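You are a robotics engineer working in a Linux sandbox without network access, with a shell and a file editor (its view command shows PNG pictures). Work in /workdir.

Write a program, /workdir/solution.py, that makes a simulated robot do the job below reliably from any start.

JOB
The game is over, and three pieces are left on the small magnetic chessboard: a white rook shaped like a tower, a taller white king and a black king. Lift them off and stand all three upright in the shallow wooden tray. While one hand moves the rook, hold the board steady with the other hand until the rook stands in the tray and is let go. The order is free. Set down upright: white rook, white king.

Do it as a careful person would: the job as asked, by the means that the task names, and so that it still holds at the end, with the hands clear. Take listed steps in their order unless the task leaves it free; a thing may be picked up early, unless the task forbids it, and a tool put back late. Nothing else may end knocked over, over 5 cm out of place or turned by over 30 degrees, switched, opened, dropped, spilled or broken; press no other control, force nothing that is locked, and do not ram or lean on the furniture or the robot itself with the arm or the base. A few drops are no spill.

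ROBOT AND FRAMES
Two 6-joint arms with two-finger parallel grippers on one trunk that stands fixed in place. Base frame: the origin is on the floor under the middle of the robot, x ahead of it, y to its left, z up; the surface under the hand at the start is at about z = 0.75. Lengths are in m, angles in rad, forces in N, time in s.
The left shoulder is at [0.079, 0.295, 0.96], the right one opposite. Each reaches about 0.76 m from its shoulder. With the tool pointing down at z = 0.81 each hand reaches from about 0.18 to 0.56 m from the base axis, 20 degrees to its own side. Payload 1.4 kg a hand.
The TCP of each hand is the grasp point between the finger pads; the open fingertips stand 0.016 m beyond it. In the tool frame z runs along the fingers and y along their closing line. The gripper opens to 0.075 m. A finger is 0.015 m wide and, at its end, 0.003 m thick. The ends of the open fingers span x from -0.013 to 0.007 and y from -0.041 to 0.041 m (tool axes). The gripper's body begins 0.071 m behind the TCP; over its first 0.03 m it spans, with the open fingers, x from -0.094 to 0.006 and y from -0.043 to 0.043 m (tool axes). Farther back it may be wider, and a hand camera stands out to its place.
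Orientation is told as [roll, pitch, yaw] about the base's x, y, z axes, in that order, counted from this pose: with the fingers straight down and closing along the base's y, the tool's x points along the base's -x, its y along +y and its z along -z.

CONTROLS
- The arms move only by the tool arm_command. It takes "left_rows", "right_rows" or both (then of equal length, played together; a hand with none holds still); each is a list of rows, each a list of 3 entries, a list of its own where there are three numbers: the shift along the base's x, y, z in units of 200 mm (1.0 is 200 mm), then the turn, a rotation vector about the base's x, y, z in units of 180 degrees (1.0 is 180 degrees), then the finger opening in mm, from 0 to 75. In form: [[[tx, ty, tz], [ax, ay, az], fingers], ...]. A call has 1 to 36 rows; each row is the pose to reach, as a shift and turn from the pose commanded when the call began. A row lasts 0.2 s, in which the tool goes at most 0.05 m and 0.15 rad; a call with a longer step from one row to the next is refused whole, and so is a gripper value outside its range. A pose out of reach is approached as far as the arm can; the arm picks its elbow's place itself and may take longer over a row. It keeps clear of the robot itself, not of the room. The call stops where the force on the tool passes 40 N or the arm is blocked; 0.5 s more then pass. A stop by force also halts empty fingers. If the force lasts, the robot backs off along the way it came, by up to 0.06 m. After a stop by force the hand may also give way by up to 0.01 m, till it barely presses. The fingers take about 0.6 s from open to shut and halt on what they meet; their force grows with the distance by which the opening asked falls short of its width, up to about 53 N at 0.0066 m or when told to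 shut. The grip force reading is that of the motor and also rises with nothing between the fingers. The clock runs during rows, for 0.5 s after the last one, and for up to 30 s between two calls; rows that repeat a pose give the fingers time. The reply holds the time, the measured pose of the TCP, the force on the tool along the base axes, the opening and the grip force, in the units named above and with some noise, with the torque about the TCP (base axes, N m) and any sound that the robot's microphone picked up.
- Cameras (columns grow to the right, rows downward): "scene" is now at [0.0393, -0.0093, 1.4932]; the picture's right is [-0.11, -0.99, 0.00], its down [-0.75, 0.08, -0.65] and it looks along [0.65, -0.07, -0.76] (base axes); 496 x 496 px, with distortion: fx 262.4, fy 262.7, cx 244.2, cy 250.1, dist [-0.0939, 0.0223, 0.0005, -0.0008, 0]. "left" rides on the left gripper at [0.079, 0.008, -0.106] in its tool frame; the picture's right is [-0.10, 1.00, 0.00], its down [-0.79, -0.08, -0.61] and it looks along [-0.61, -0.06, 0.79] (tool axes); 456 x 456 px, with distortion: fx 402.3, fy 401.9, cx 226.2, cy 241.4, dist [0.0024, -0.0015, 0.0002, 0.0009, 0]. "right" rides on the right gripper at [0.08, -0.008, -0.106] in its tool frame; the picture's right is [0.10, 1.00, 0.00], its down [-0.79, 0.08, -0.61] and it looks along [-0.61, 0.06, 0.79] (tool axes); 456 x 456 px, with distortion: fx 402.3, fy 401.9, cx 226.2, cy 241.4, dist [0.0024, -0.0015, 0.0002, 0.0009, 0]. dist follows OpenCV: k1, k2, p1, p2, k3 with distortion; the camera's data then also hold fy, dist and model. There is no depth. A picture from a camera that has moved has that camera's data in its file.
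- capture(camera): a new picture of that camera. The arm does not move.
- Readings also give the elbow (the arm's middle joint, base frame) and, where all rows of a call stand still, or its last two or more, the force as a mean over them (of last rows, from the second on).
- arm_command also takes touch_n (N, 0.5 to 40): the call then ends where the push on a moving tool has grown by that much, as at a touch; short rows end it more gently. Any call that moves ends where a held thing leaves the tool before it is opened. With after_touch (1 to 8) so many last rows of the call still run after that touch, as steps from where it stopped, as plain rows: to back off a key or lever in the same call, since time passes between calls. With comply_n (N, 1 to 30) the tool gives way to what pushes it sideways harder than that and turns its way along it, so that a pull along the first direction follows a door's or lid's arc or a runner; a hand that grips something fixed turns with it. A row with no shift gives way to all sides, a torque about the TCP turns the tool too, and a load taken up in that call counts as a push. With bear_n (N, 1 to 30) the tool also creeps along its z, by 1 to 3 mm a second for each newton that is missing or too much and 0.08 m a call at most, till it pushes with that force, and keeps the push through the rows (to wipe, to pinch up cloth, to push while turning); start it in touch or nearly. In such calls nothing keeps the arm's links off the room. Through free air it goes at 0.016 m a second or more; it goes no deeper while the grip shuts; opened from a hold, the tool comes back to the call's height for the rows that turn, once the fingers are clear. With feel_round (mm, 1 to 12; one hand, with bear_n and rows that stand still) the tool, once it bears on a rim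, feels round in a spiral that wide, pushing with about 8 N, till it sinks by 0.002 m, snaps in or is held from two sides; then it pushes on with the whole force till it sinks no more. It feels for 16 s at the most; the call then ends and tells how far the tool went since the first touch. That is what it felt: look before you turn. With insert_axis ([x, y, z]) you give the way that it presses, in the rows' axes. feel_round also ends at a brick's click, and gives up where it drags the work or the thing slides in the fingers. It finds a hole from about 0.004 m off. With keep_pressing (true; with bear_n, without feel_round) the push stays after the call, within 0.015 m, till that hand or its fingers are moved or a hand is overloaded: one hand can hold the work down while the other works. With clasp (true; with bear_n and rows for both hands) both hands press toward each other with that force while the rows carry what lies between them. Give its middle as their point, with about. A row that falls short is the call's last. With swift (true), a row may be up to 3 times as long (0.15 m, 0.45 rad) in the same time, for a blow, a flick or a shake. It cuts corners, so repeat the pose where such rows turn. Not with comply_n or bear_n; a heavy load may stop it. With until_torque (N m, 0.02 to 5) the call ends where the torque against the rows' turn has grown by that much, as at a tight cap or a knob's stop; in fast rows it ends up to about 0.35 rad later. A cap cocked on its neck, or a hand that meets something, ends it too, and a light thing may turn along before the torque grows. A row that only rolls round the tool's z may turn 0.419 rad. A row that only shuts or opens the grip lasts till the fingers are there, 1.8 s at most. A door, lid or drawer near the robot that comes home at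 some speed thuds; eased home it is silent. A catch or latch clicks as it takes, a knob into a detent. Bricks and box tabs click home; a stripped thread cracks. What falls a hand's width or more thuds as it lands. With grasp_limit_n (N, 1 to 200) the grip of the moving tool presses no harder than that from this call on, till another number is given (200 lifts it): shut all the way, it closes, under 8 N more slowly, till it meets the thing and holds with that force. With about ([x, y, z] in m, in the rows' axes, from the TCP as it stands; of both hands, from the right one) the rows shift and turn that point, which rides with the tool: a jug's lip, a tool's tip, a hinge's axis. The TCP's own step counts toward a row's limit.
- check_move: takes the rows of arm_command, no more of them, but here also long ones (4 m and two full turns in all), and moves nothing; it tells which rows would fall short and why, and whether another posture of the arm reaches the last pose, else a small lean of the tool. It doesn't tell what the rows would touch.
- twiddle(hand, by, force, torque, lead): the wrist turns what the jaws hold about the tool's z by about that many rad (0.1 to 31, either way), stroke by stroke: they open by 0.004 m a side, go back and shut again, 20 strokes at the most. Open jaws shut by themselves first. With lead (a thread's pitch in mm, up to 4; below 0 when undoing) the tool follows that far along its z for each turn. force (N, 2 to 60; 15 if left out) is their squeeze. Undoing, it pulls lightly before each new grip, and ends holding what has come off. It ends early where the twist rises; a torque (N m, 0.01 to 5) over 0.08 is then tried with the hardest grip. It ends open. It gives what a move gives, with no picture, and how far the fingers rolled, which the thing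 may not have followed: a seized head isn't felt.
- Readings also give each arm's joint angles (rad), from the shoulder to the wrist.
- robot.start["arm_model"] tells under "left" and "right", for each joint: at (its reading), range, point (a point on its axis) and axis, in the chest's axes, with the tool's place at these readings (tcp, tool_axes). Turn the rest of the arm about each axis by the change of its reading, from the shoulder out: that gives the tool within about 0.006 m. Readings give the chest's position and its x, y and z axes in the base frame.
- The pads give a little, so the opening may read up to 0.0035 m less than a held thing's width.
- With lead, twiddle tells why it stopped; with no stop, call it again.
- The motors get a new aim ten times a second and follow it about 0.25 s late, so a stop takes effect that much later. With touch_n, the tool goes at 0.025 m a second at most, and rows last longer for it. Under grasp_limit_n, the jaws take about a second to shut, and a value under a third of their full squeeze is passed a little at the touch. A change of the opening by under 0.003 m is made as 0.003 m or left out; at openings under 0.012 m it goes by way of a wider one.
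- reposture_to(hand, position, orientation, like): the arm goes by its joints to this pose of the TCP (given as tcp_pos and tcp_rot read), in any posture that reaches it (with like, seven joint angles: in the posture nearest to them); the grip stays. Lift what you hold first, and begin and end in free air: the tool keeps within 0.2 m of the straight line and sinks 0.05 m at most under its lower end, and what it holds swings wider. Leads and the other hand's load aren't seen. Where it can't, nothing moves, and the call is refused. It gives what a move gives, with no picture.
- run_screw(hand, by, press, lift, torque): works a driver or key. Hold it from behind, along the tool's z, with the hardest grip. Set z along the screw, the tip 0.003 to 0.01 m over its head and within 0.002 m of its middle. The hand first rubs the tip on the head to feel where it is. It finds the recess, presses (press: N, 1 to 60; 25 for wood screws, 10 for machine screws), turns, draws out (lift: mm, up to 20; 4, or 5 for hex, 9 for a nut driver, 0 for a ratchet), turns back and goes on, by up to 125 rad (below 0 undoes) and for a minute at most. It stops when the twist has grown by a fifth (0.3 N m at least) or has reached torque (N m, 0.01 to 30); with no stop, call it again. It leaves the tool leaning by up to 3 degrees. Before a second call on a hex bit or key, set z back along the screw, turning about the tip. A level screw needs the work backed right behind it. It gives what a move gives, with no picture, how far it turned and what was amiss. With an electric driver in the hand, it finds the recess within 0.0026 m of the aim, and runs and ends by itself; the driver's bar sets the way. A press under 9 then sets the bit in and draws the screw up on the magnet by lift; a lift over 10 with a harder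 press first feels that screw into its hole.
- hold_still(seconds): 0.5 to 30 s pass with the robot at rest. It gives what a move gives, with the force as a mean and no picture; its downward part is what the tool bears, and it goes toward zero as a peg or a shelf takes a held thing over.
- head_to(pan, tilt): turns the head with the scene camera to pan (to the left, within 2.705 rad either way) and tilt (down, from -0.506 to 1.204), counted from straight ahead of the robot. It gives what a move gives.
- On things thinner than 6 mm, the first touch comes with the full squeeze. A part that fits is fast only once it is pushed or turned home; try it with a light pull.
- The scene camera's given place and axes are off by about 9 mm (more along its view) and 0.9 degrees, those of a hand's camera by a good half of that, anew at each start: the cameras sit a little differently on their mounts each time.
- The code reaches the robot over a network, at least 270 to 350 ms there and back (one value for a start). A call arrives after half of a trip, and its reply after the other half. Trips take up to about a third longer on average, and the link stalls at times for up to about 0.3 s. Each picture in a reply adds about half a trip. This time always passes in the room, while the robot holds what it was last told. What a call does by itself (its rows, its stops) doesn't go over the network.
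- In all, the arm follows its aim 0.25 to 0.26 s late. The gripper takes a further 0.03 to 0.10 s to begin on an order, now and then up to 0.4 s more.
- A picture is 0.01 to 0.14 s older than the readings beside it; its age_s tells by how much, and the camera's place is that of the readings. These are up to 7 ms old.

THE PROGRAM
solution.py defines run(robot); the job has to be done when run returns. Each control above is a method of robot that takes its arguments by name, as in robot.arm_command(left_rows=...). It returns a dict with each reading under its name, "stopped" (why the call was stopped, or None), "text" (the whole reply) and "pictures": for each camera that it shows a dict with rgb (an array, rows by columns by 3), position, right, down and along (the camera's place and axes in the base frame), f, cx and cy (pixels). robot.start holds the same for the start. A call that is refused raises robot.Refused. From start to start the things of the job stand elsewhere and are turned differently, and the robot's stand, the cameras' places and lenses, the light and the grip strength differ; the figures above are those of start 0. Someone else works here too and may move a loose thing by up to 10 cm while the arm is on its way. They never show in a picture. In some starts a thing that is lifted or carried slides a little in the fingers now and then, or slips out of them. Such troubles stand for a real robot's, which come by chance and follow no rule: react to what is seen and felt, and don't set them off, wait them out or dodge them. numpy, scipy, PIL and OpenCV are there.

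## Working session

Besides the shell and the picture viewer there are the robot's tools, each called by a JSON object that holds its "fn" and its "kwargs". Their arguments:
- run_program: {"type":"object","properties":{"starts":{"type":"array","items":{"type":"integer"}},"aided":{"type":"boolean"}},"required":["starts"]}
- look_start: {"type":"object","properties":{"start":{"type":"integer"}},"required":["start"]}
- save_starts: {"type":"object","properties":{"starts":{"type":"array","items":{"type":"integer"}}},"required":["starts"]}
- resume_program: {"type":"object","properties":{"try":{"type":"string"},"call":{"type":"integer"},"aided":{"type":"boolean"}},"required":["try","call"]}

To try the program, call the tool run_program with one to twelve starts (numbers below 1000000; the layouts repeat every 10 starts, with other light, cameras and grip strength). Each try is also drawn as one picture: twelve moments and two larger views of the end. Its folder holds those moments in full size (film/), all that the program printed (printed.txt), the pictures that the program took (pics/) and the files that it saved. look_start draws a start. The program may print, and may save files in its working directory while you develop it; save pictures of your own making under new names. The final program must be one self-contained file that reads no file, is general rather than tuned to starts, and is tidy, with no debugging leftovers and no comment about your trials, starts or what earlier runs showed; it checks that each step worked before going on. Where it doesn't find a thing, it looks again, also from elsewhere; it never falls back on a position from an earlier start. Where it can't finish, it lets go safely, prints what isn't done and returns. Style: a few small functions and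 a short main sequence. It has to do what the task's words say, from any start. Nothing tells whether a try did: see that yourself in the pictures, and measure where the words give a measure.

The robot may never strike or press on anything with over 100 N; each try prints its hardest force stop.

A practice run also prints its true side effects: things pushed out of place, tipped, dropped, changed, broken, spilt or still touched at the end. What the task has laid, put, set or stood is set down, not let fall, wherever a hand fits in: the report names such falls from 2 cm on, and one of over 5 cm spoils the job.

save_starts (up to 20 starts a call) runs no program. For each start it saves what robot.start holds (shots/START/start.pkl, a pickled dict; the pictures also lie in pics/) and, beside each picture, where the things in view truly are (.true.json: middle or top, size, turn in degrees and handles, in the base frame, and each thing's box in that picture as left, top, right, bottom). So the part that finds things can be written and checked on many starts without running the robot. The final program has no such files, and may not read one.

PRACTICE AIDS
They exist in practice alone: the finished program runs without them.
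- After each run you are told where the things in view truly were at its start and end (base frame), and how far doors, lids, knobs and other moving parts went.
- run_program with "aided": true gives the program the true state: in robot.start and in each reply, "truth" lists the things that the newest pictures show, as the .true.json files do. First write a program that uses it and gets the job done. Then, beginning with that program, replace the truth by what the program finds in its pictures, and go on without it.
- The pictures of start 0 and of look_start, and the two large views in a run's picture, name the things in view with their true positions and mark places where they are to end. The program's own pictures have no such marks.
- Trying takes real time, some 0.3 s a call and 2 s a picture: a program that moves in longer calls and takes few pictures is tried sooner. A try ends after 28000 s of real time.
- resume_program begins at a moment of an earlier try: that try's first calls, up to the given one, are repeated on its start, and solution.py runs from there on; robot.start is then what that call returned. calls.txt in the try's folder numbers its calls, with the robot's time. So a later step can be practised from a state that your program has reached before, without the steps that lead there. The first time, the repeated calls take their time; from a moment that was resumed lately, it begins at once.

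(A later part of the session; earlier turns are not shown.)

```bash
cd /workdir && ls && ls dev runs && wc -l dev/v4.py && sed -n 1,330p dev/v4.py
```

```text
dev
pics
runs
shots
solution.py
start0
dev:
common.py
fric.py
kin.py
mont.py
pnp.pkl
t1.py
t10.py
t11.py
t12.py
t13.py
t14.py
t15.py
t2.py
t3.py
t4.py
t5.py
t6.py
t7.py
t8.py
t9.py
v1.py
v2.py
v3.py
v4.py
vis.py

runs:
002_start1
003_start0
004_start1
004_start6
005_start0
006_start0
007_start1
007_start3
008_start3
009_start3
010_start1
010_start3
010_start4
011_start1
012_start1
012_start10
012_start11
012_start13
012_start2
012_start5
012_start6
012_start7
012_start8
012_start9
013_start13
589 dev/v4.py
import pickle
import cv2
import numpy as np
from numpy.linalg import inv, norm
from scipy.ndimage import map_coordinates
from scipy.optimize import least_squares
from scipy.spatial.transform import Rotation

TABLE_Z = 0.75
SQUARE = 0.0155
BOARD_HALF = 0.067
BOARD_TOP = 0.011
ROOK = np.array([(0, 5.9), (2, 5.9), (3, 5), (4, 4.6), (5, 3.6), (8, 3), (12.5, 2.5), (13.5, 3.4), (18, 3.7)]) / 1000
KING = np.array([(0, 6.1), (2, 6.1), (3, 5), (4, 4.7), (5, 3.6), (8, 2.7), (13.5, 2), (14.5, 3.2), (15.2, 2.1),
                 (19, 2.6), (19.8, 1), (23.5, 1)]) / 1000
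PROFILES = {"white rook": ROOK, "white king": KING, "black king": KING}
TIP = np.array([0.006, 0, 0.016])
FINGER = [(0.016, -0.005, 0.0005, 0.003), (0.004, -0.015, 0.0008, 0.005), (-0.011, -0.024, 0.001, 0.0072), (-0.053, -0.05, 0.003, 0.024), (-0.07, -0.06, 0.003, 0.024)]
PLAY = np.array([3.5, 15.5, 9, 9.5, 4.5, 5.5]) / 1000
STIFFNESS = np.array([80, 80, 80, 40, 10, 10])
UP = np.array([0, 0, 1.0])
DEBUG = []
import builtins
def print(*a, **k):
    with open('log.txt', 'a') as f: builtins.print(*a, **k, file=f)

class Trouble(Exception):
    pass

def frame(shift=(0, 0, 0), turn=(0, 0, 0)):
    T = np.eye(4)
    T[:3, :3] = cv2.Rodrigues(np.array(turn, float))[0]
    T[:3, 3] = shift
    return T

def apply(T, points):
    return np.asarray(points) @ T[:3, :3].T + T[:3, 3]

def between(A, B):
    return np.r_[B[:3, 3] - A[:3, 3], Rotation.from_matrix(B[:3, :3] @ A[:3, :3].T).as_rotvec()]

def moved(T, shift, turn=(0, 0, 0)):
    out = frame(turn=turn) @ T
    out[:3, 3] = T[:3, 3] + shift
    return out

def tool_pose(point, yaw, tilt, lean=0.0, at=(0, 0, 0)):
    T = frame(turn=yaw * UP) @ frame(turn=(lean, 0, 0)) @ frame(turn=(0, np.pi - tilt, 0))
    T[:3, 3] = point - T[:3, :3] @ at
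    return T

def heading(v):
    return np.arctan2(v[1], v[0])

class View:
    def __init__(self, picture):
        self.K = np.array([[picture["f"], 0, picture["cx"]], [0, picture.get("fy", picture["f"]), picture["cy"]], [0, 0, 1]])
        rgb = np.ascontiguousarray(picture["rgb"])
        self.rgb = cv2.undistort(rgb, self.K, np.array(picture.get("dist", np.zeros(5)))).astype(np.float32)
        self.grey = self.rgb.mean(2)
        axes = np.column_stack([picture["right"], picture["down"], picture["along"]])
        self.pose = frame(picture["position"], Rotation.from_matrix(axes).as_rotvec())
        self.hidden = np.zeros(self.grey.shape, bool)

    def pixels(self, T, points):
        h = apply(T, points) @ self.K.T
        return h[..., :2] / np.maximum(h[..., 2:], 1e-3)

    def sample(self, image, uv, outside=np.nan):
        return map_coordinates(image, [uv[..., 1], uv[..., 0]], order=1, cval=outside)

    def on_plane(self, T):
        v, u = np.indices(self.grey.shape)
        h = np.dstack([u, v, np.ones_like(u)]) @ inv(self.K @ T[:3, [0, 1, 3]]).T
        return h[..., :2] / np.maximum(h[..., 2:], 1e-6)

def fill_hull(image, uv):
    cv2.fillConvexPoly(image, cv2.convexHull(np.round(uv.reshape(-1, 2) * 16).astype(np.int32)), 255, cv2.LINE_AA, 4)

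def finger_corners(side, opening):
    return np.array([[(x, side * (opening / 2 + y), z) for x in (TIP[0], back) for y in (inner, outer)]
                     for z, back, inner, outer in FINGER])

def finger_mask(view, tool, opening):
    mask = np.zeros(view.grey.shape, np.uint8)
    for side in (-1, 1):
        uv = view.pixels(tool, finger_corners(side, opening))
        for k in range(len(uv) - 1):
            fill_hull(mask, uv[k:k + 2])
    return mask

def fit_fingertips(views, tool, opening):
    view, red = views[0], np.max([v.rgb[..., 0] for v in views], axis=0)
    tips = np.array([TIP + (0, side * (opening / 2 + 0.0017), 0) for side in (-1, 1)])
    for reach in (65, 6):
        shape = cv2.GaussianBlur(255 - finger_mask(view, tool, opening).astype(np.float32), (0, 0), 0.8)
        seen, worst = view.pixels(tool, tips), 1
        for k, (u, v) in enumerate(np.round(seen).astype(int)):
            u0, v0 = max(u - 16 - reach, 0), v - 10 - reach
            match = cv2.matchTemplate(red[v0:v + 19 + reach, u0:u + 17 + reach], shape[v - 10:v + 19, u - 16:u + 17], cv2.TM_CCOEFF_NORMED)
            _, best, _, peak = cv2.minMaxLoc(cv2.resize(match, None, fx=5, fy=5, interpolation=cv2.INTER_CUBIC))
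            seen[k] += (np.array(peak) - 2) / 5 + (u0 - u + 16, v0 - v + 10)
            worst = min(worst, best)
        fit = least_squares(lambda x: (view.pixels(tool, tips + x) - seen).ravel(), np.zeros(3), x_scale=1e-3)
        tool = tool @ frame(fit.x)
    print('tips', round(worst, 3), fit.fun.round(1))
    return tool if worst > 0.85 and abs(fit.fun).max() < 4 else None

RANK, FILE = np.indices((8, 8))
CENTRES = np.dstack([RANK - 3.5, FILE - 3.5, 0 * RANK]) * SQUARE
LIGHT = 1 - 2 * ((RANK + FILE) % 2)

def top_view(view, z, step):
    x, y = np.meshgrid(np.arange(0.18, 0.92, step), np.arange(-0.5, 0.5, step), indexing="ij")
    points = np.dstack([x, y, np.full_like(x, z)])
    uv = view.pixels(inv(view.pose), points).astype(np.float32)
    return points, cv2.remap(view.rgb, uv, None, cv2.INTER_CUBIC)

def best_match(image, points, pattern, half):
    step = points[1, 0, 0] - points[0, 0, 0]
    n = int(half / step)
    grid = np.dstack([*np.mgrid[-n:n + 1, -n:n + 1] * step, np.zeros((2 * n + 1,) * 2)])
    best = (-np.inf, None)
    for yaw in np.radians(np.arange(-90, 90, 2)):
        local = apply(frame(turn=-yaw * UP), grid)
        score = cv2.filter2D(image, -1, pattern(local[..., 0], local[..., 1]).astype(np.float32))
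        k = np.unravel_index(score.argmax(), score.shape)
        if score[k] > best[0]:
            best = (score[k], frame(points[k], yaw * UP))
    return best

def find_board(view):
    points, rgb = top_view(view, TABLE_Z + BOARD_TOP, 0.002)
    detail = rgb[..., 2] - cv2.GaussianBlur(rgb[..., 2], (0, 0), 6)
    def squares(x, y):
        wave = np.sin(np.pi * x / SQUARE) * np.sin(np.pi * y / SQUARE) * (np.maximum(abs(x), abs(y)) < 4 * SQUARE)
        return wave / abs(wave).sum()
    score, board = best_match(np.tanh(detail / 15), points, squares, 0.09)
    print('scene board', round(score, 2), board[:3, 3].round(3), np.degrees(heading(board[:, 0])).round())
    return board if score > 0.45 else None

def align_board(view, board):
    image = cv2.GaussianBlur(view.grey, (0, 0), 1.0)
    shifts = np.mgrid[-75:76:3, -75:76:3].reshape(2, -1).T
    best = (-np.inf, board)
    for yaw in np.radians([-8, -4, 0, 4, 8]):
        for pitch in np.radians([-4, 0, 4]):
            T = moved(board @ frame(turn=yaw * UP), 0, (pitch, 0, 0))
            uv = np.round(view.pixels(T, CENTRES)).astype(int) + shifts[:, None, None]
            g = image[uv[..., 1].clip(0, image.shape[0] - 1), uv[..., 0].clip(0, image.shape[1] - 1)] * LIGHT
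            score = sum(np.tanh(pair / 50).sum((1, 2)) for pair in (g[:, 1:] + g[:, :-1], g[:, :, 1:] + g[:, :, :-1]))
            k = score.argmax()
            if score[k] > best[0]:
                ray = inv(view.K) @ np.r_[view.pixels(T, (0, 0, 0)) + shifts[k], 1]
                best = (score[k], frame(turn=Rotation.align_vectors([ray], [T[:3, 3]])[0].as_rotvec()) @ T)
    return best[1]

def fit_board(view, board):
    middles = np.r_[(CENTRES[1:] + CENTRES[:-1]).reshape(-1, 3), (CENTRES[:, 1:] + CENTRES[:, :-1]).reshape(-1, 3)] / 2
    rising = np.r_[LIGHT[1:].ravel(), LIGHT[:, 1:].ravel()]
    across = np.repeat([(1.0, 0, 0), (0, 1.0, 0)], 56, axis=0)
    along = across[:, [1, 0, 2]]
    t, s = np.linspace(-0.4, 0.4, 21) * SQUARE, np.linspace(-0.25, 0.25, 5) * SQUARE
    patches = middles[:, None, None] + t[:, None, None] * across[:, None, None] + s[:, None] * along[:, None, None]
    image = np.where(view.hidden, np.nan, view.grey)
    for slack in (1.0, 1.0, 0.5, 0.3, 0.3):
        slope = np.nan_to_num(np.diff(view.sample(image, view.pixels(board, patches)).mean(2)), nan=-999) * rising[:, None]
        rise = slope.sum(1)
        clean = (rise > 20) & (abs(slope).sum(1) < 1.35 * rise) & (abs(slope).max(1) < 999)
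        if clean.sum() < 20:
            return None
        weight = slope[clean].clip(0) ** 2
        offset = weight @ (t[1:] + t[:-1]) / 2 / weight.sum(1)
        seen = view.pixels(board, middles[clean] + offset[:, None] * across[clean])
        def misfit(x):
            T = board @ frame(x[:3], x[3:])
            at = view.pixels(T, middles[clean])
            line, miss = view.pixels(T, middles[clean] + 1e-3 * along[clean]) - at, seen - at
            return (line[:, 0] * miss[:, 1] - line[:, 1] * miss[:, 0]) / norm(line, axis=1)
        fit = least_squares(misfit, np.zeros(6), loss="cauchy", f_scale=slack, x_scale=[1e-3] * 3 + [1e-2] * 3)
        board = board @ frame(fit.x[:3], fit.x[3:])
    visible = np.isfinite(view.sample(image, view.pixels(board, patches))).all((1, 2)).sum()
    good = (abs(fit.fun) < 0.8).sum()
    print(f'[fit {good}/{visible}]', end='')
    return board if good >= max(25, 0.5 * visible) else None

def recount(view, board):
    rank, file = np.indices((14, 14))
    cells = np.dstack([rank - 6.5, file - 6.5, 0 * rank]) * SQUARE
    g = view.sample(np.where(view.hidden, np.nan, view.grey), view.pixels(board, cells)) * (1 - 2 * ((rank + file) % 2))
    ranks, files = (np.nan_to_num(np.tanh(pair / 40).clip(0) - 0.5) for pair in (g[1:] + g[:-1], g[:, 1:] + g[:, :-1]))
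    _, i, j = max((ranks[i:i + 7, j:j + 8].sum() + files[i:i + 8, j:j + 7].sum() + (i == j == 3), i, j)
                  for i in range(7) for j in range(i % 2, 7, 2))
    if (i, j) != (3, 3): print('[recount]', i - 3, j - 3, end='')
    return board @ frame(((i - 3) * SQUARE, (j - 3) * SQUARE, 0))

def locate_board(view, guess):
    for coarse in (False, True):
        seen = fit_board(view, align_board(view, guess) if coarse else guess)
        if seen is not None:
            again = recount(view, seen)
            return seen if np.allclose(again, seen) else fit_board(view, again)

def ramp(x, low, high):
    return np.clip((x - low) / (high - low), 0, 1)

def piece_evidence(view, board):
    rgb = cv2.GaussianBlur(view.rgb, (0, 0), 0.6) + 5
    bright, yellow = np.log(rgb.mean(2)), np.log(rgb[..., 0] / rgb[..., 2])
    xy = view.on_plane(board)
    far = abs(xy).max(2)
    rank, file = np.moveaxis(np.clip(xy / SQUARE + 4, 0, 7.99).astype(int), 2, 0)
    uv = view.pixels(board, CENTRES)
    levels = []
    for image in (bright, yellow):
        value = view.sample(np.where(view.hidden, np.nan, image), uv)
        for sign in (1, -1):
            known = (LIGHT == sign) & np.isfinite(value)
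            near = norm(CENTRES[:, :, None] - CENTRES[known], axis=3).argsort(2)[..., :7]
            levels.append(np.median(value[known][near], axis=2)[rank, file])
    light, dark, light_yellow, _ = levels
    shade, tint = (bright - dark) / (light - dark), yellow - light_yellow
    on_light = np.where(far < 4 * SQUARE, LIGHT[rank, file] > 0, far < BOARD_HALF)
    side = (far >= BOARD_HALF) & (abs(view.on_plane(board @ frame(-BOARD_TOP * UP))).max(2) < BOARD_HALF + 0.004)
    on_dark = ((far < BOARD_HALF) & ~on_light) | side
    wide = lambda mask: cv2.dilate(mask.astype(np.uint8), np.ones((3, 3))) > 0
    pale = ramp(shade, 0.35, 0.65) * (1 - ramp(tint, 0.5, 0.7))
    cream = ramp(tint, 0.03, 0.11)
    white = pale * np.where(far > BOARD_HALF, 1.2, np.where(wide(on_light), 0.5 + 1.5 * cream, 2)) - 1
    sooty = 1 - ramp(shade, 0.35, 0.65)
    black = np.where(wide(on_dark), sooty - 1, sooty * np.where(far > BOARD_HALF, 1.5, 2) - 1)
    return {"white": np.where(view.hidden, 0, white), "black": np.where(view.hidden, 0, black)}

def silhouette_score(view, base, image, profile, places):
    eye = inv(base)[:3, 3]
    ray = places.mean(0) - eye
    ray /= norm(ray)
    right = np.cross(ray, UP) / norm(ray[:2])
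    up = np.cross(right, ray)
    a, b = np.mgrid[-7:7.1:0.7, -7:26:0.7].reshape(2, -1) / 1000
    z = np.linspace(0, profile[-1, 0], 48)
    r = np.interp(z, *profile.T)
    inside = (a[:, None] ** 2 + ((b[:, None] - z * up[2]) / max(abs(ray[2]), 0.15)) ** 2 < r ** 2).any(1)
    rays = places - eye
    rays /= norm(rays, axis=1, keepdims=True)
    rights = np.cross(rays, UP) / norm(rays[:, :2], axis=1, keepdims=True)
    points = places[:, None] + a[inside, None] * rights[:, None] + b[inside, None] * np.cross(rights, rays)[:, None]
    return view.sample(image, view.pixels(base, points), 0).sum(1) / 280, inside.sum()

def grid(centre, half, step):
    d = np.arange(-half, half + step / 2, step)
    return np.asarray(centre) + np.array([(x, y, 0) for x in d for y in d])

def best_place(sights, name, places):
    for refine in range(2):
        score = 0
        for view, base, evidence in sights:
            s, area = silhouette_score(view, base, evidence[name.split()[0]], PROFILES[name], places)
            score = score + s / len(sights)
        place = places[score.argmax()]
        places = grid(place, 0.002, 0.0004)
    return score.max(), place

def find_pieces(sights):
    anywhere = grid((0, 0, 0), 0.062, 0.002)
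    found = {"black king": best_place(sights, "black king", anywhere)}
    options = []
    for first, second in (("white rook", "white king"), ("white king", "white rook")):
        one = best_place(sights, first, anywhere)
        other = best_place(sights, second, anywhere[norm(anywhere - one[1], axis=1) > 0.011])
        options.append((one[0] + other[0], {first: one, second: other}))
    found.update(max(options, key=lambda option: option[0])[1])
    print('pieces', {n: (round(s, 2), (p[:2] * 1000).round(1)) for n, (s, p) in found.items()}, [round(o[0], 2) for o in options])
    return {name: place for name, (score, place) in found.items() if score > -1}


class Cell:
    def __init__(self, robot):
        self.robot, self.now = robot, robot.start
        self.board = self.tray = None
        self.pieces, self.placed = {}, {}
        self.true = {}
    def call(self, control, **arguments):
        reply = getattr(self.robot, control)(**arguments)
        if "left_tcp_pos" in reply:
            self.now = reply
        if "left_tcp_pos" not in reply:
            for t in reply.get('truth') or []:
                if t['name'] in PROFILES or t['name'] in ('folding chessboard', 'wooden piece tray'):
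                    new = np.r_[np.array(t['centre']) * 1000, t['yaw'], t['tilt']]
                    old = self.true.get(t['name'])
                    if old is None or abs(new - old)[[0, 1, 2, 4]].max() > 1.5:
                        print('   TRUTH', t['name'], new.round())
                        self.true[t['name']] = new
        return reply
    def view(self, camera):
        reply = self.call("capture", camera=camera)
        DEBUG.append(dict(camera=camera, picture=reply["pictures"][camera], now={k: v for k, v in self.now.items() if k not in ('pictures', 'truth', 'arm_model')}, truth=reply.get('truth')))
        return View(reply["pictures"][camera])

class Hand:
    def __init__(self, cell, name):
        self.cell, self.name, self.side = cell, name, 1 if name == "left" else -1
        start = cell.robot.start
        model = start["arm_model"][name]
        self.joints = [k for k, axis in enumerate(model["axis"]) if norm(axis) > 0.5]
        self.zero, self.limits, points, axes = (np.array(model[key])[self.joints] for key in ("at", "range", "point", "axis"))
        chest = np.array(start["chest position"])
        self.points, self.axes = points + chest, axes / norm(axes, axis=1, keepdims=True)
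        self.flange = frame(model["tcp"] + chest, Rotation.from_matrix(np.transpose(model["tool_axes"])).as_rotvec())
        self.lead = np.zeros(6)
        self.fix = np.eye(4)
        self.mount = inv(View(start["pictures"][name]).pose) @ self.read_pose()
        self.jaws = 75
        self.board = None

    def read(self, what):
        return np.array(self.cell.now[f"{self.name}_{what}"])

    def angles(self):
        return self.read("joint angles")[self.joints]

    def read_pose(self):
        turn = Rotation.from_euler("xyz", self.read("tcp_rot")) * Rotation.from_euler("y", np.pi)
        return frame(self.read("tcp_pos"), turn.as_rotvec())

    def pose(self):
        return self.read_pose() @ self.fix

    def bearing(self, point):
```

```bash
cd /workdir && sed -n 330,800p dev/v4.py
```

```text
    def bearing(self, point):
        return heading(point - self.points[0])

    def forward(self, q):
        T, hinges = np.eye(4), []
        for point, axis, turn in zip(self.points, self.axes, q - self.zero):
            hinges.append((apply(T, point), T[:3, :3] @ axis))
            step = frame(turn=axis * turn)
            step[:3, 3] = point - step[:3, :3] @ point
            T = T @ step
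        T = T @ self.flange
        points, axes = np.swapaxes(hinges, 0, 1)
        return T, np.hstack([np.cross(axes, T[:3, 3] - points), axes]).T

    def inverse(self, goal, q, elbow):
        low, high = self.limits.T + [[0.04], [-0.04]]
        low[2] = elbow
        for _ in range(25):
            T, jacobian = self.forward(q)
            miss = between(T, goal)
            if norm(miss) < 2e-5:
                return q
            step = np.linalg.solve(jacobian.T @ jacobian + 1e-6 * np.eye(6), jacobian.T @ miss)
            q = np.clip(q + step / max(1, abs(step).max() / 0.4), low, high)
        return None

    def reaches(self, pose, elbow=0.55):
        guess = np.array([-self.side * self.bearing(pose[:3, 3]), 1.0, 1.2, 0.6, 1.57, 0])
        return self.inverse(pose @ inv(self.fix), guess, elbow) is not None

    def follow(self, start, aims):
        origin = self.forward(start)[0]
        steps = [between(origin, self.forward(aim)[0]) for aim in aims]
        rows = [[list(step[:3] / 0.2), list(step[3:] / np.pi), self.jaws] for step in steps]
        return self.cell.call("arm_command", **{f"{self.name}_rows": rows})

    def move(self, goal, pace=0.025):
        q0 = self.angles()
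        start = self.forward(q0)[0]
        way = between(self.read_pose(), goal @ inv(self.fix))
        path = [q0]
        for part in np.linspace(0, 1, 21)[1:]:
            path.append(self.inverse(moved(start, part * way[:3], part * way[3:]), path[-1], 0.3))
            if path[-1] is None:
                raise Trouble(f"the {self.name} hand cannot reach there")
        effort = np.maximum(abs(np.diff(path, axis=0)).max(1) / min(0.08, 6 * pace), norm(way[:3]) / pace / 20 + 1e-6)
        effort = np.r_[0, effort.cumsum()]
        parts = np.linspace(0, 1, min(int(effort[-1]) + 3, 32))
        parts = 0.3 * parts + 0.7 * parts ** 2 * (3 - 2 * parts)
        path = np.column_stack([np.interp(parts * effort[-1], effort, joint) for joint in np.transpose(path)])
        lead, aims = np.zeros(6), []
        for q, ahead in zip(path, path[1:]):
            lead = np.where(abs(ahead - q) * len(path) > 1.5e-3, np.sign(ahead - q) * PLAY, lead)
            aims += [ahead + lead] if aims else [q + lead, ahead + lead]
        q = path[-1]
        reply = self.follow(q0, aims + [q + lead, q + lead, q])
        MOVES.append(dict(hand=self.name, q0=q0, q=q, got=self.angles(), lead0=0 * lead, lead=lead))
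        miss = between(self.pose(), goal)
        print(f"  t={reply['time_s']} {self.name} move", (way[:3] * 1000).round(1), 'miss', (miss[:3] * 1000).round(1), np.degrees(miss[3:]).round(1), 'F', reply[self.name + '_contact_force'], 'op', reply[self.name + '_opening'], reply['stopped'] or '', *[l for l in reply['text'].split('\n') if not l.startswith(('left_', 'right_', 'chest', 'head', 'time', 'left joints', 'right joints'))])
        if reply["stopped"]:
            raise Trouble(reply["stopped"])

    def press(self, force):
        q = self.angles()
        lead = -force * self.forward(q)[1][2] / STIFFNESS
        before = self.pose()
        reply = self.follow(q + self.lead, [q + self.lead + part * (lead - self.lead) for part in (0.25, 0.5, 0.75, 1, 1, 1)])
        self.lead = (q + lead - self.angles()) * (force > 0)
        print('  press moved', (between(before, self.pose()) * 1000).round(1), reply.get(self.name + '_mean force'), reply['stopped'])

    def grip(self, opening, **options):
        self.jaws = opening
        before = self.pose()
        reply = self.cell.call("arm_command", **{f"{self.name}_rows": [[[0, 0, 0], [0, 0, 0], opening]] * 3}, **options)
        print(f"  t={reply['time_s']} {self.name} grip", opening, reply[self.name + '_opening'], reply[self.name + '_finger_force'], reply['stopped'], (between(before, self.pose())[:3] * 1000).round(1))

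    def look(self, tag=''):
        view = self.cell.view(self.name)
        mask = finger_mask(view, self.mount, float(self.read("opening")))
        view.hidden = cv2.dilate(mask, np.ones((7, 7))) > 0
        DEBUG[-1].update(mount=self.mount, pose=self.pose(), tag=tag, cell_board=self.board)
        return view

    def camera(self):
        return self.pose() @ inv(self.mount)

    def sight(self, tag=''):
        view = self.look(tag)
        guess = inv(self.camera()) @ self.board
        seen = locate_board(view, guess)
        if seen is None:
            print('   no sight')
            return None
        before, old = self.pose(), self.board
        level = moved(before, 0, Rotation.align_vectors([UP], [(self.camera() @ seen)[:3, 2]])[0].as_rotvec())
        level[2, 3] += TABLE_Z + BOARD_TOP - (level @ inv(self.mount) @ seen)[2, 3]
        self.fix = inv(self.read_pose()) @ level
        self.board = self.camera() @ seen
        change = between(before, self.pose())
        print('   sight', self.name, 'dz', round(change[2] * 1000, 1), np.degrees(change[3:5]).round(1), 'board', (between(old, self.board)[:2] * 1000).round(1), np.degrees(between(old, self.board)[5]).round(1))
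        DEBUG[-1].update(board=seen, pose=self.pose(), cell_board=self.board)
        return view, seen, piece_evidence(view, seen)

    def off(self, goal):
        miss = between(self.pose(), goal)
        return norm(miss * [1, 1, 1, 0.04, 0.04, 0.04])

    def approach(self, pose, tolerance, pace=0.025, tag=''):
        for _ in range(4):
            self.move(self.board @ pose, pace)
            sight = self.sight(tag)
            if self.off(self.board @ pose) < tolerance:
                break
        return sight

    def park(self):
        goal = tool_pose(np.array([0.30, 0.30 * self.side, 0.97]), 0, 0)
        if self.off(goal) > 0.03:
            self.move(goal, 0.03)

    def viewpoint(self, point):
        yaw = self.bearing(point)
        for distance in np.arange(0.21, 0.5, 0.03):
            for dip in np.radians([42, 36, 30]):
                eye = point + distance * np.array([-np.cos(dip) * np.cos(yaw), -np.cos(dip) * np.sin(yaw), np.sin(dip)])
                pose = tool_pose(eye, yaw, np.radians(69) - dip, at=inv(self.mount)[:3, 3])
                if self.reaches(pose, 0.6):
                    return pose
        raise Trouble("no view")

MOVES = []
GRIP_HEIGHT = 0.008
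LIFT = 0.028
def grasp_pose(foot, yaw, tilt):
    tip = foot + GRIP_HEIGHT * UP + (0.009 * np.sin(tilt) - 0.006) * np.array([np.cos(yaw), np.sin(yaw), 0])
    return tool_pose(tip, yaw, tilt, at=TIP)

def plan_grasp(hand, foot):
    yaw = hand.bearing(foot)
    for tilt in np.radians(np.arange(30, 62, 1)):
        if hand.reaches(moved(grasp_pose(foot, yaw, tilt), LIFT * UP), np.interp(np.degrees(tilt), (45, 58), (0.9, 0.5))):
            return yaw, tilt
    return None

def true_tray(cell):
    t = cell.true['wooden piece tray']
    return frame(np.r_[t[:2] / 1000, 0.754], np.radians(t[3]) * UP)

def transfer(cell, hand, name, spot):
    place = cell.pieces[name]
    yaw, tilt = plan_grasp(hand, apply(hand.board, place))
    print('PICK', name, hand.name, np.degrees([yaw, tilt]).round())
    yaw -= heading(hand.board[:, 0])
    hand.jaws = 21
    yaw0 = yaw + heading(hand.board[:, 0])
    sight = hand.approach(moved(grasp_pose(place, yaw, tilt), LIFT * UP), 0.004, tag='hover ' + name)
    if sight:
        score, seen = best_place([sight], name, grid(place, 0.004, 0.001))
        print('   piece', round(score, 2), ((seen - place) * 1000).round(1))
    for _ in range(3):
        hand.move(hand.board @ grasp_pose(place, yaw, tilt), 0.006)
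        if hand.off(hand.board @ grasp_pose(place, yaw, tilt)) < 0.0028: break
    hand.look('grasp ' + name)
    hand.grip(0, grasp_limit_n=15)
    if hand.read('opening') < 0.002: raise Trouble('empty')
    hand.look('gripped ' + name)
    held = inv(hand.pose()) @ hand.board @ frame(place)
    hand.move(moved(hand.pose(), LIFT * UP), 0.005)
    hand.sight('lifted ' + name)
    print('   believed', ((hand.pose() @ held)[:3, 3] * 1000).round(1))
    goal = apply(true_tray(cell), spot)
    put = frame(goal, hand.bearing(goal) * UP) @ frame(turn=(0, max(tilt - np.radians(52), 0), 0)) @ frame(turn=-yaw * UP) @ inv(held)
    hand.move(moved(put, 0.035 * UP), 0.012)
    hand.look('over tray ' + name)
    goal = apply(true_tray(cell), spot)
    put = frame(goal, hand.bearing(goal) * UP) @ frame(turn=(0, max(tilt - np.radians(52), 0), 0)) @ frame(turn=-yaw * UP) @ inv(held)
    hand.move(moved(put, 0.015 * UP), 0.006)
    hand.look('near tray ' + name)
    print('   believed', ((hand.pose() @ held)[:3, 3] * 1000).round(1))
    hand.move(moved(put, -0.005 * UP), 0.003)
    hand.look('down ' + name)
    hand.grip(18)
    hand.look('released ' + name)
    hand.move(moved(hand.pose(), 0.04 * UP), 0.006)
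    hand.look('clear ' + name)

def run(robot):
    try:
        main(robot)
    except Trouble as trouble:
        print('TROUBLE', trouble)
        builtins.print('TROUBLE', trouble)
        for c in ('left', 'right', 'scene'):
            CELL[0].view(c)
    finally:
        pickle.dump(DEBUG, open('debug.pkl', 'wb'))
        pickle.dump(MOVES, open('moves.pkl', 'wb'))
        pickle.dump({k: v for k, v in robot.start.items()}, open('start.pkl', 'wb'))
CELL = []
def main(robot):
    cell = Cell(robot)
    CELL.append(cell)
    left, right = hands = Hand(cell, "left"), Hand(cell, "right")
    for hand in hands:
        hand.park()
    cell.call("head_to", pan=0, tilt=0.98)
    cell.board = find_board(cell.view("scene"))
    sights = []
    for hand in hands:
        hand.board = cell.board
        views = [View(robot.start["pictures"][hand.name]), hand.look()]
        hand.move(hand.viewpoint(cell.board[:3, 3]))
        views.append(hand.look())
        hand.mount = fit_fingertips(views, hand.mount, float(hand.read("opening")))
        sights.append(hand.sight('survey'))
        if hand is left: hand.park()
    cell.pieces = find_pieces([s for s in sights if s])
    tb = cell.true['folding chessboard']
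    B = frame(np.r_[tb[:2] / 1000, 0.761], np.radians(tb[3] + 90) * UP) @ frame((0.034, 0, 0))
    for n in PROFILES:
        p = apply(inv(B), cell.true[n][:3] / 1000) * [1, 1, 0]
        if norm(p - cell.pieces[n]) > 0.003:
            print('WRONG PIECE', n, p.round(3)); cell.pieces[n] = p
    right.move(moved(right.pose(), [-0.05, -0.08, 0.01]))
    spot = np.array((-0.04, 0.054, 0))
    for tilt in np.radians(np.arange(35, 56, 2)):
        hold = tool_pose(spot, left.bearing(apply(left.board, spot)) + 0.2, tilt, -0.25, TIP)
        if left.reaches(moved(left.board @ hold, 0.03 * UP)): break
    print('HOLD tilt', np.degrees(tilt))
    left.jaws = 0
    left.approach(moved(hold, 0.03 * UP), 0.004, tag='hover hold')
    left.move(left.board @ hold, 0.005)
    left.press(4)
    left.press(8)
    left.sight('held')
    print('   tip on board', (apply(inv(left.board) @ left.pose(), TIP) * 1000).round(1))
    tray = true_tray(cell)
    axis = tray[:3, 0] @ (tray[:3, 3] - right.points[0]) > 0
    spots = [np.array([k * (1 if axis else -1) * 0.029, 0, 0]) for k in (1, 0, -1)]
    transfer(cell, right, "white rook", spots[0])
    print('left force', cell.now['left_contact_force'], cell.now['left_moment'])
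    left.sight('held end')
    print('   tip on board', (apply(inv(left.board) @ left.pose(), TIP) * 1000).round(1))
    left.press(0)
    left.move(moved(left.pose(), 0.035 * UP), 0.008)
    left.park()
    for name, spot in zip(("black king", "white king"), spots[1:]):
        plans = [(plan_grasp(h, apply(h.board, cell.pieces[name])), h) for h in hands]
        hand = min([p for p in plans if p[0]], key=lambda p: p[0][1] + (0.06 if p[1] is left else 0))[1]
        for other in hands:
            if other is not hand: other.park()
        transfer(cell, hand, name, spot)
    for hand in hands:
        hand.park()
    cell.view("scene")
    for hand in hands[1:]:
        hand.jaws = 75
        hand.move(hand.viewpoint(true_tray(cell)[:3, 3])); hand.look('check tray')
        hand.park()
    print('DONE')
```

```bash
cd /workdir && ls runs/012_start8 && cat runs/012_start8/log.txt | head -120; cat dev/t13.py; cat dev/mont.py; nproc
```

```text
calls.txt
debug.pkl
film
film.png
log.txt
moves.pkl
pics
printed.txt
solution.py
start.pkl
  t=3.1 left move [  1. 152.   0.] miss [-0.5 -0.3 -0.5] [-0.4  0.3  0.1] F [-1.7, 0.4, 0.2] op 0.0749 
  t=6.6 right move [ -20.7 -209.    27.6] miss [ 0.2 -0.2 -1.6] [ 0.1  0.2 -0.2] F [-2.0, 0.9, -0.6] op 0.0749 
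   TRUTH white rook [496.  46. 770. -98.   0.]
   TRUTH folding chessboard [516. 100. 755. -90.   0.]
   TRUTH black king [542.  46. 773. -90.   0.]
   TRUTH white king [542.  77. 773. -90.   0.]
   TRUTH wooden piece tray [343. -52. 757. -71.   0.]
scene board 0.92 [0.538 0.076 0.761] 0.0
  t=14.4 left move [ 200.3 -216.  -127.7] miss [-0.9  0.1  0.6] [-0.1 -0.5  0.1] F [2.9, -0.7, 0.2] op 0.0749 
tips 0.996 [ 0.   0.4 -0.  -0.4]
[fit 71/99][recount] 2 0[fit 95/104]   sight left dz -10.5 [-0.5  4.9] board [11.1 10. ] -1.2
  t=19.7 left move [-197.7  215.3  137.5] miss [ 1.9  1.  -1.1] [0.2 0.3 0.2] F [0.0, 0.0, 0.6] op 0.0749 
  t=26.1 right move [ 204.8  358.7 -128.3] miss [-0.4  0.4  3.5] [-0.1 -0.5 -0. ] F [4.5, 3.9, 0.8] op 0.0749 
tips 0.993 [ 0.1 -1.  -0.1  1. ]
[fit 67/108][recount] 1 1[fit 88/102]   sight right dz -9.6 [-2.1  3.8] board [ 7.8 38.8] -0.2
pieces {'black king': (np.float64(0.14), array([ -8. , -54.4])), 'white rook': (np.float32(1.01), array([-54.4, -53.6])), 'white king': (np.float32(0.97), array([ -7.2, -23.2]))} [np.float32(1.98), np.float32(1.89)]
  t=32.2 right move [-50. -80.  10.] miss [ 2.1 -0.8  0.3] [ 0.5 -0.  -0.2] F [-3.7, -3.9, -0.5] op 0.0749 
HOLD tilt 35.0
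  t=37.5 left move [ 202.7 -151.  -163.7] miss [-0.7 -1.   1.8] [ 0.1 -0.5 -0.1] F [-0.2, 0.8, 0.4] op 0.0 
[fit 83/93]   sight left dz -1.8 [0.6 0.3] board [0.1 1. ] -0.7
  t=41.1 left move [  0.    0.6 -26.5] miss [-0.1  0.1 -1.2] [-0.1  0.6 -0.2] F [-5.4, 1.8, 1.2] op 0.0 
  press moved [-0.2 -0.3 -1.2 -0.   2.  -2. ] [-2.27, 0.28, 4.4] None
  press moved [-1.  -1.2 -1.2  0.  -3.  -3. ] [-1.92, 0.9, 8.94] None
[fit 63/73][recount] 0 -2[fit 62/84]   sight left dz 2.2 [-0.2 -0.2] board [ -0.7 -32.1] -0.2
   tip on board [-41.5  84.3   1.1]
PICK white rook right [40. 30.]
  t=48.6 right move [ 33.1  79.2 -26.7] miss [-1.3 -0.  -1.3] [-0.5  0.2  0.3] F [-2.0, -2.1, -1.5] op 0.0208 
[fit 53/71]   sight right dz -1.4 [-0.1 -0.1] board [ 0.4 -0.5] -0.3
   piece 1.04 [0.4 0.  0. ]
  t=52.0 right move [ -1.2  -0.1 -27.8] miss [1.1 1.4 3.6] [ 0.3 -0.4 -0. ] F [-2.7, -2.3, -0.2] op 0.0208 
  t=54.1 right move [1.  1.3 3.6] miss [-0.6  0.6  1.1] [0.1 0.1 0.1] F [2.7, 2.0, 0.4] op 0.0208 
  t=57.1 right grip 0 0.0062 11.5 None [-0.3 -0.3  0.3]
  t=60.9 right move [ 0.  0. 28.] miss [-1.3 -1.7 -1.7] [-0.2  0.4 -0.1] F [-3.9, -5.4, -0.6] op 0.0062 
   TRUTH white rook [499.  47. 800. -99.   0.]
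[fit 63/75]   sight right dz -0.2 [0.  0.1] board [-0.4 -0.2] -0.3
   believed [492.6  63.1 790.5]
  t=66.5 right move [-158.4  -87.9   -1.5] miss [ 0.4  0.3 -3.2] [-0.1  0.   0.1] F [0.6, -0.2, 0.5] op 0.0062 
   TRUTH white rook [339. -40. 803. -93.   0.]
  t=69.7 right move [  0.4   0.3 -23.2] miss [0.4 0.8 2.1] [ 0.2 -0.3 -0.2] F [0.8, 1.0, -2.2] op 0.0062 
   TRUTH white rook [339. -40. 778. -93.   1.]
   believed [333.  -25.4 766.8]
  t=73.5 right move [  0.3   0.7 -17.9] miss [-1.5 -2.1 -3.3] [-0.5  0.5  0.2] F [1.5, 1.7, -2.0] op 0.0062 
   TRUTH white rook [342. -38. 763. -94.   0.]
  t=75.8 right grip 18 0.0182 0.1 None [-0.  -0.3 -0.2]
  t=79.6 right move [ 0.  0. 40.] miss [1.4 1.2 0.9] [ 0.3 -0.1 -0.1] F [-1.9, -1.6, 0.5] op 0.0182 
left force [-1.2, 0.4, 8.8] [0.02, 0.12, 0.0]
[fit 63/84]   sight left dz -0.2 [-0. -0.] board [-0.1 -0.4] -0.3
   tip on board [-41.3  84.3   1. ]
  press moved [ 1.3 -1.   2.3 -2.3 -6.  -1.9] [-0.96, 0.88, 0.28] None
  t=85.9 left move [ 0.  0. 35.] miss [ 1.4 -0.9  3.4] [-0.1 -0.6  0. ] F [2.3, -0.7, 0.0] op 0.0 
  t=91.1 left move [-200.8  152.   158. ] miss [ 2.2  1.4 -1.9] [-0.1  0.   0.3] F [-0.7, -0.5, 1.7] op 0.0 
PICK black king right [37. 30.]
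  t=96.3 right move [202.6  85.   -1.6] miss [-0.1 -2.1 -1.3] [-0.2 -0.  -0.2] F [5.6, 5.2, 0.9] op 0.0213 
   TRUTH folding chessboard [518.  99. 755. -91.   0.]
[fit 82/95]   sight right dz -0.5 [-0. -0.] board [ 3.2 -2.6] -0.4
  t=99.0 right move [ 2.6 -4.6 -0.8] miss [0.5 1.  4.3] [ 0.3 -0.   0.2] F [-1.9, -2.2, -0.6] op 0.0213 
[fit 73/88]   sight right dz 0.5 [-0.   0.1] board [-0.4  1. ] 0.1
  t=101.7 right move [0.2 1.8 3.8] miss [-0.4  0.4 -3.3] [ 0.1 -0.   0. ] F [2.1, 1.3, 1.5] op 0.0213 
[fit 80/95]   sight right dz 0.1 [ 0. -0.] board [-0.4  0.4] 0.1
   piece -0.01 [-0.2 -0.6  0. ]
  t=105.3 right move [ -0.7   0.7 -31.4] miss [ 0.4 -0.2  0.3] [-0.   0.1 -0. ] F [8.1, 5.0, -0.8] op 0.0213 
  t=108.3 right grip 0 0.0039 10.3 None [ 0.7 -0.6 -0.2]
   TRUTH black king [544.  44. 773. -90.   0.]
   TRUTH white king [544.  75. 773. -90.   0.]
  t=112.0 right move [ 0.  0. 28.] miss [1.2 1.2 4. ] [ 0.3 -0.4 -0.1] F [-3.9, -2.6, 0.4] op 0.0039 
   TRUTH black king [542.  43. 797. -90.   0.]
[fit 77/95]   sight right dz -0.0 [-0.   0.1] board [ 0.2 -0.7] 0.2
   believed [537.8  57.3 784.9]
  t=118.6 right move [-194.8 -109.8    4. ] miss [-1.6 -0.5 -3.6] [-0.5  0.2  0.3] F [-1.0, -0.6, 0.5] op 0.0039 
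   TRUTH black king [350. -65. 806. -86.   1.]
  t=121.8 right move [ -1.6  -0.4 -23.6] miss [2.7 2.1 2.4] [ 0.5 -0.5 -0. ] F [-1.8, -1.5, -0.9] op 0.0039 
   TRUTH black king [346. -68. 780. -86.   0.]
   believed [340.1 -54.3 766.5]
  t=125.4 right move [  2.6   2.  -17.6] miss [-3.  -2.6 -3.7] [-0.5  0.8 -0.1] F [-1.6, -2.2, -0.6] op 0.0039 
   TRUTH black king [351. -63. 766. -85.   1.]
  t=127.6 right grip 18 0.0177 0.1 None [-0.1  0.4  0. ]
  t=131.6 right move [ 0.  0. 40.] miss [0.1 0.6 0.7] [ 0.1 -0.1 -0. ] F [1.3, -0.2, 0.6] op 0.0177 
  t=137.2 right move [ -37.2 -246.2  152.8] miss [ 0.9 -1.   2.2] [-0.3 -0.7 -0.2] F [3.0, 0.9, 0.6] op 0.0177 
PICK white king left [-29.  30.]
  t=142.3 left move [ 233.6 -264.1 -157.1] miss [-2.2 -0.2  1.1] [ 0.  -0.  -0.3] F [3.3, -1.6, -0.2] op 0.0211 
[fit 53/81]   sight left dz -4.3 [-0.4  0.3] board [17.9 12.1] 1.2
  t=145.0 left move [16.1 11.6  5.4] miss [ 2.2 -0.5 -0.2] [-0.3 -0.4  0.2] F [-2.4, 1.4, 0.6] op 0.0211 
[fit 53/86]   sight left dz 0.5 [-0.1 -0.1] board [0.5 2. ] 0.1
   piece -0.04 [-0.6  6.   0. ]
  t=148.5 left move [  2.7   1.5 -28.7] miss [-1.4  0.6  0.1] [0.3 0.3 0.1] F [0.0, -1.2, -0.3] op 0.0211 
  t=151.5 left grip 0 0.0 0.0 None [ 0.   0.1 -0.1]
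TROUBLE empty
import pickle, numpy as np, sys
sys.path.insert(0,'dev')
from v3 import *
ims=[]
def draw(d):
    v=View(d['picture']); im=v.rgb.astype(np.uint8)[...,::-1].copy()
    im=cv2.resize(im,None,fx=1.5,fy=1.5)
    if 'board' in d:
        for k in range(9):
            for a,b in (((k-4,-4,0),(k-4,4,0)),((-4,k-4,0),(4,k-4,0))):
                p=v.pixels(d['board'],np.array([a,b])*SQUARE)*1.5
                cv2.line(im,tuple(p[0].astype(int)),tuple(p[1].astype(int)),(0,255,0),1)
    return im[::-1,::-1]
D=pickle.load(open('runs/010_start3/debug.pkl','rb'))
sel=[d for d in D if d.get('tag')=='hover white king'][:2]
D=pickle.load(open('runs/010_start1/debug.pkl','rb'))
sel+=[d for d in D if d.get('tag','').startswith('grasp')][-1:]
print(sel[0]['truth'][0])
cv2.imwrite('pics/m.png',np.hstack([draw(d) for d in sel]))
import sys, cv2, numpy as np, glob, os
def mont(files,out,cols=3,scale=1.3,rot=True):
    ims=[]
    for f in files:
        im=cv2.imread(f)
        if rot and 'scene' not in f: im=im[::-1,::-1]
        im=cv2.resize(im,(int(456*scale),int(456*scale)),interpolation=cv2.INTER_CUBIC)
        cv2.putText(im,os.path.basename(f),(5,15),0,.5,(0,255,255),1); ims.append(im)
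    while len(ims)%cols: ims.append(np.zeros_like(ims[0]))
    cv2.imwrite(out,np.vstack([np.hstack(ims[i:i+cols]) for i in range(0,len(ims),cols)]))
if __name__=='__main__':
    mont(sys.argv[4:],sys.argv[1],int(sys.argv[2]),float(sys.argv[3]))
2
```

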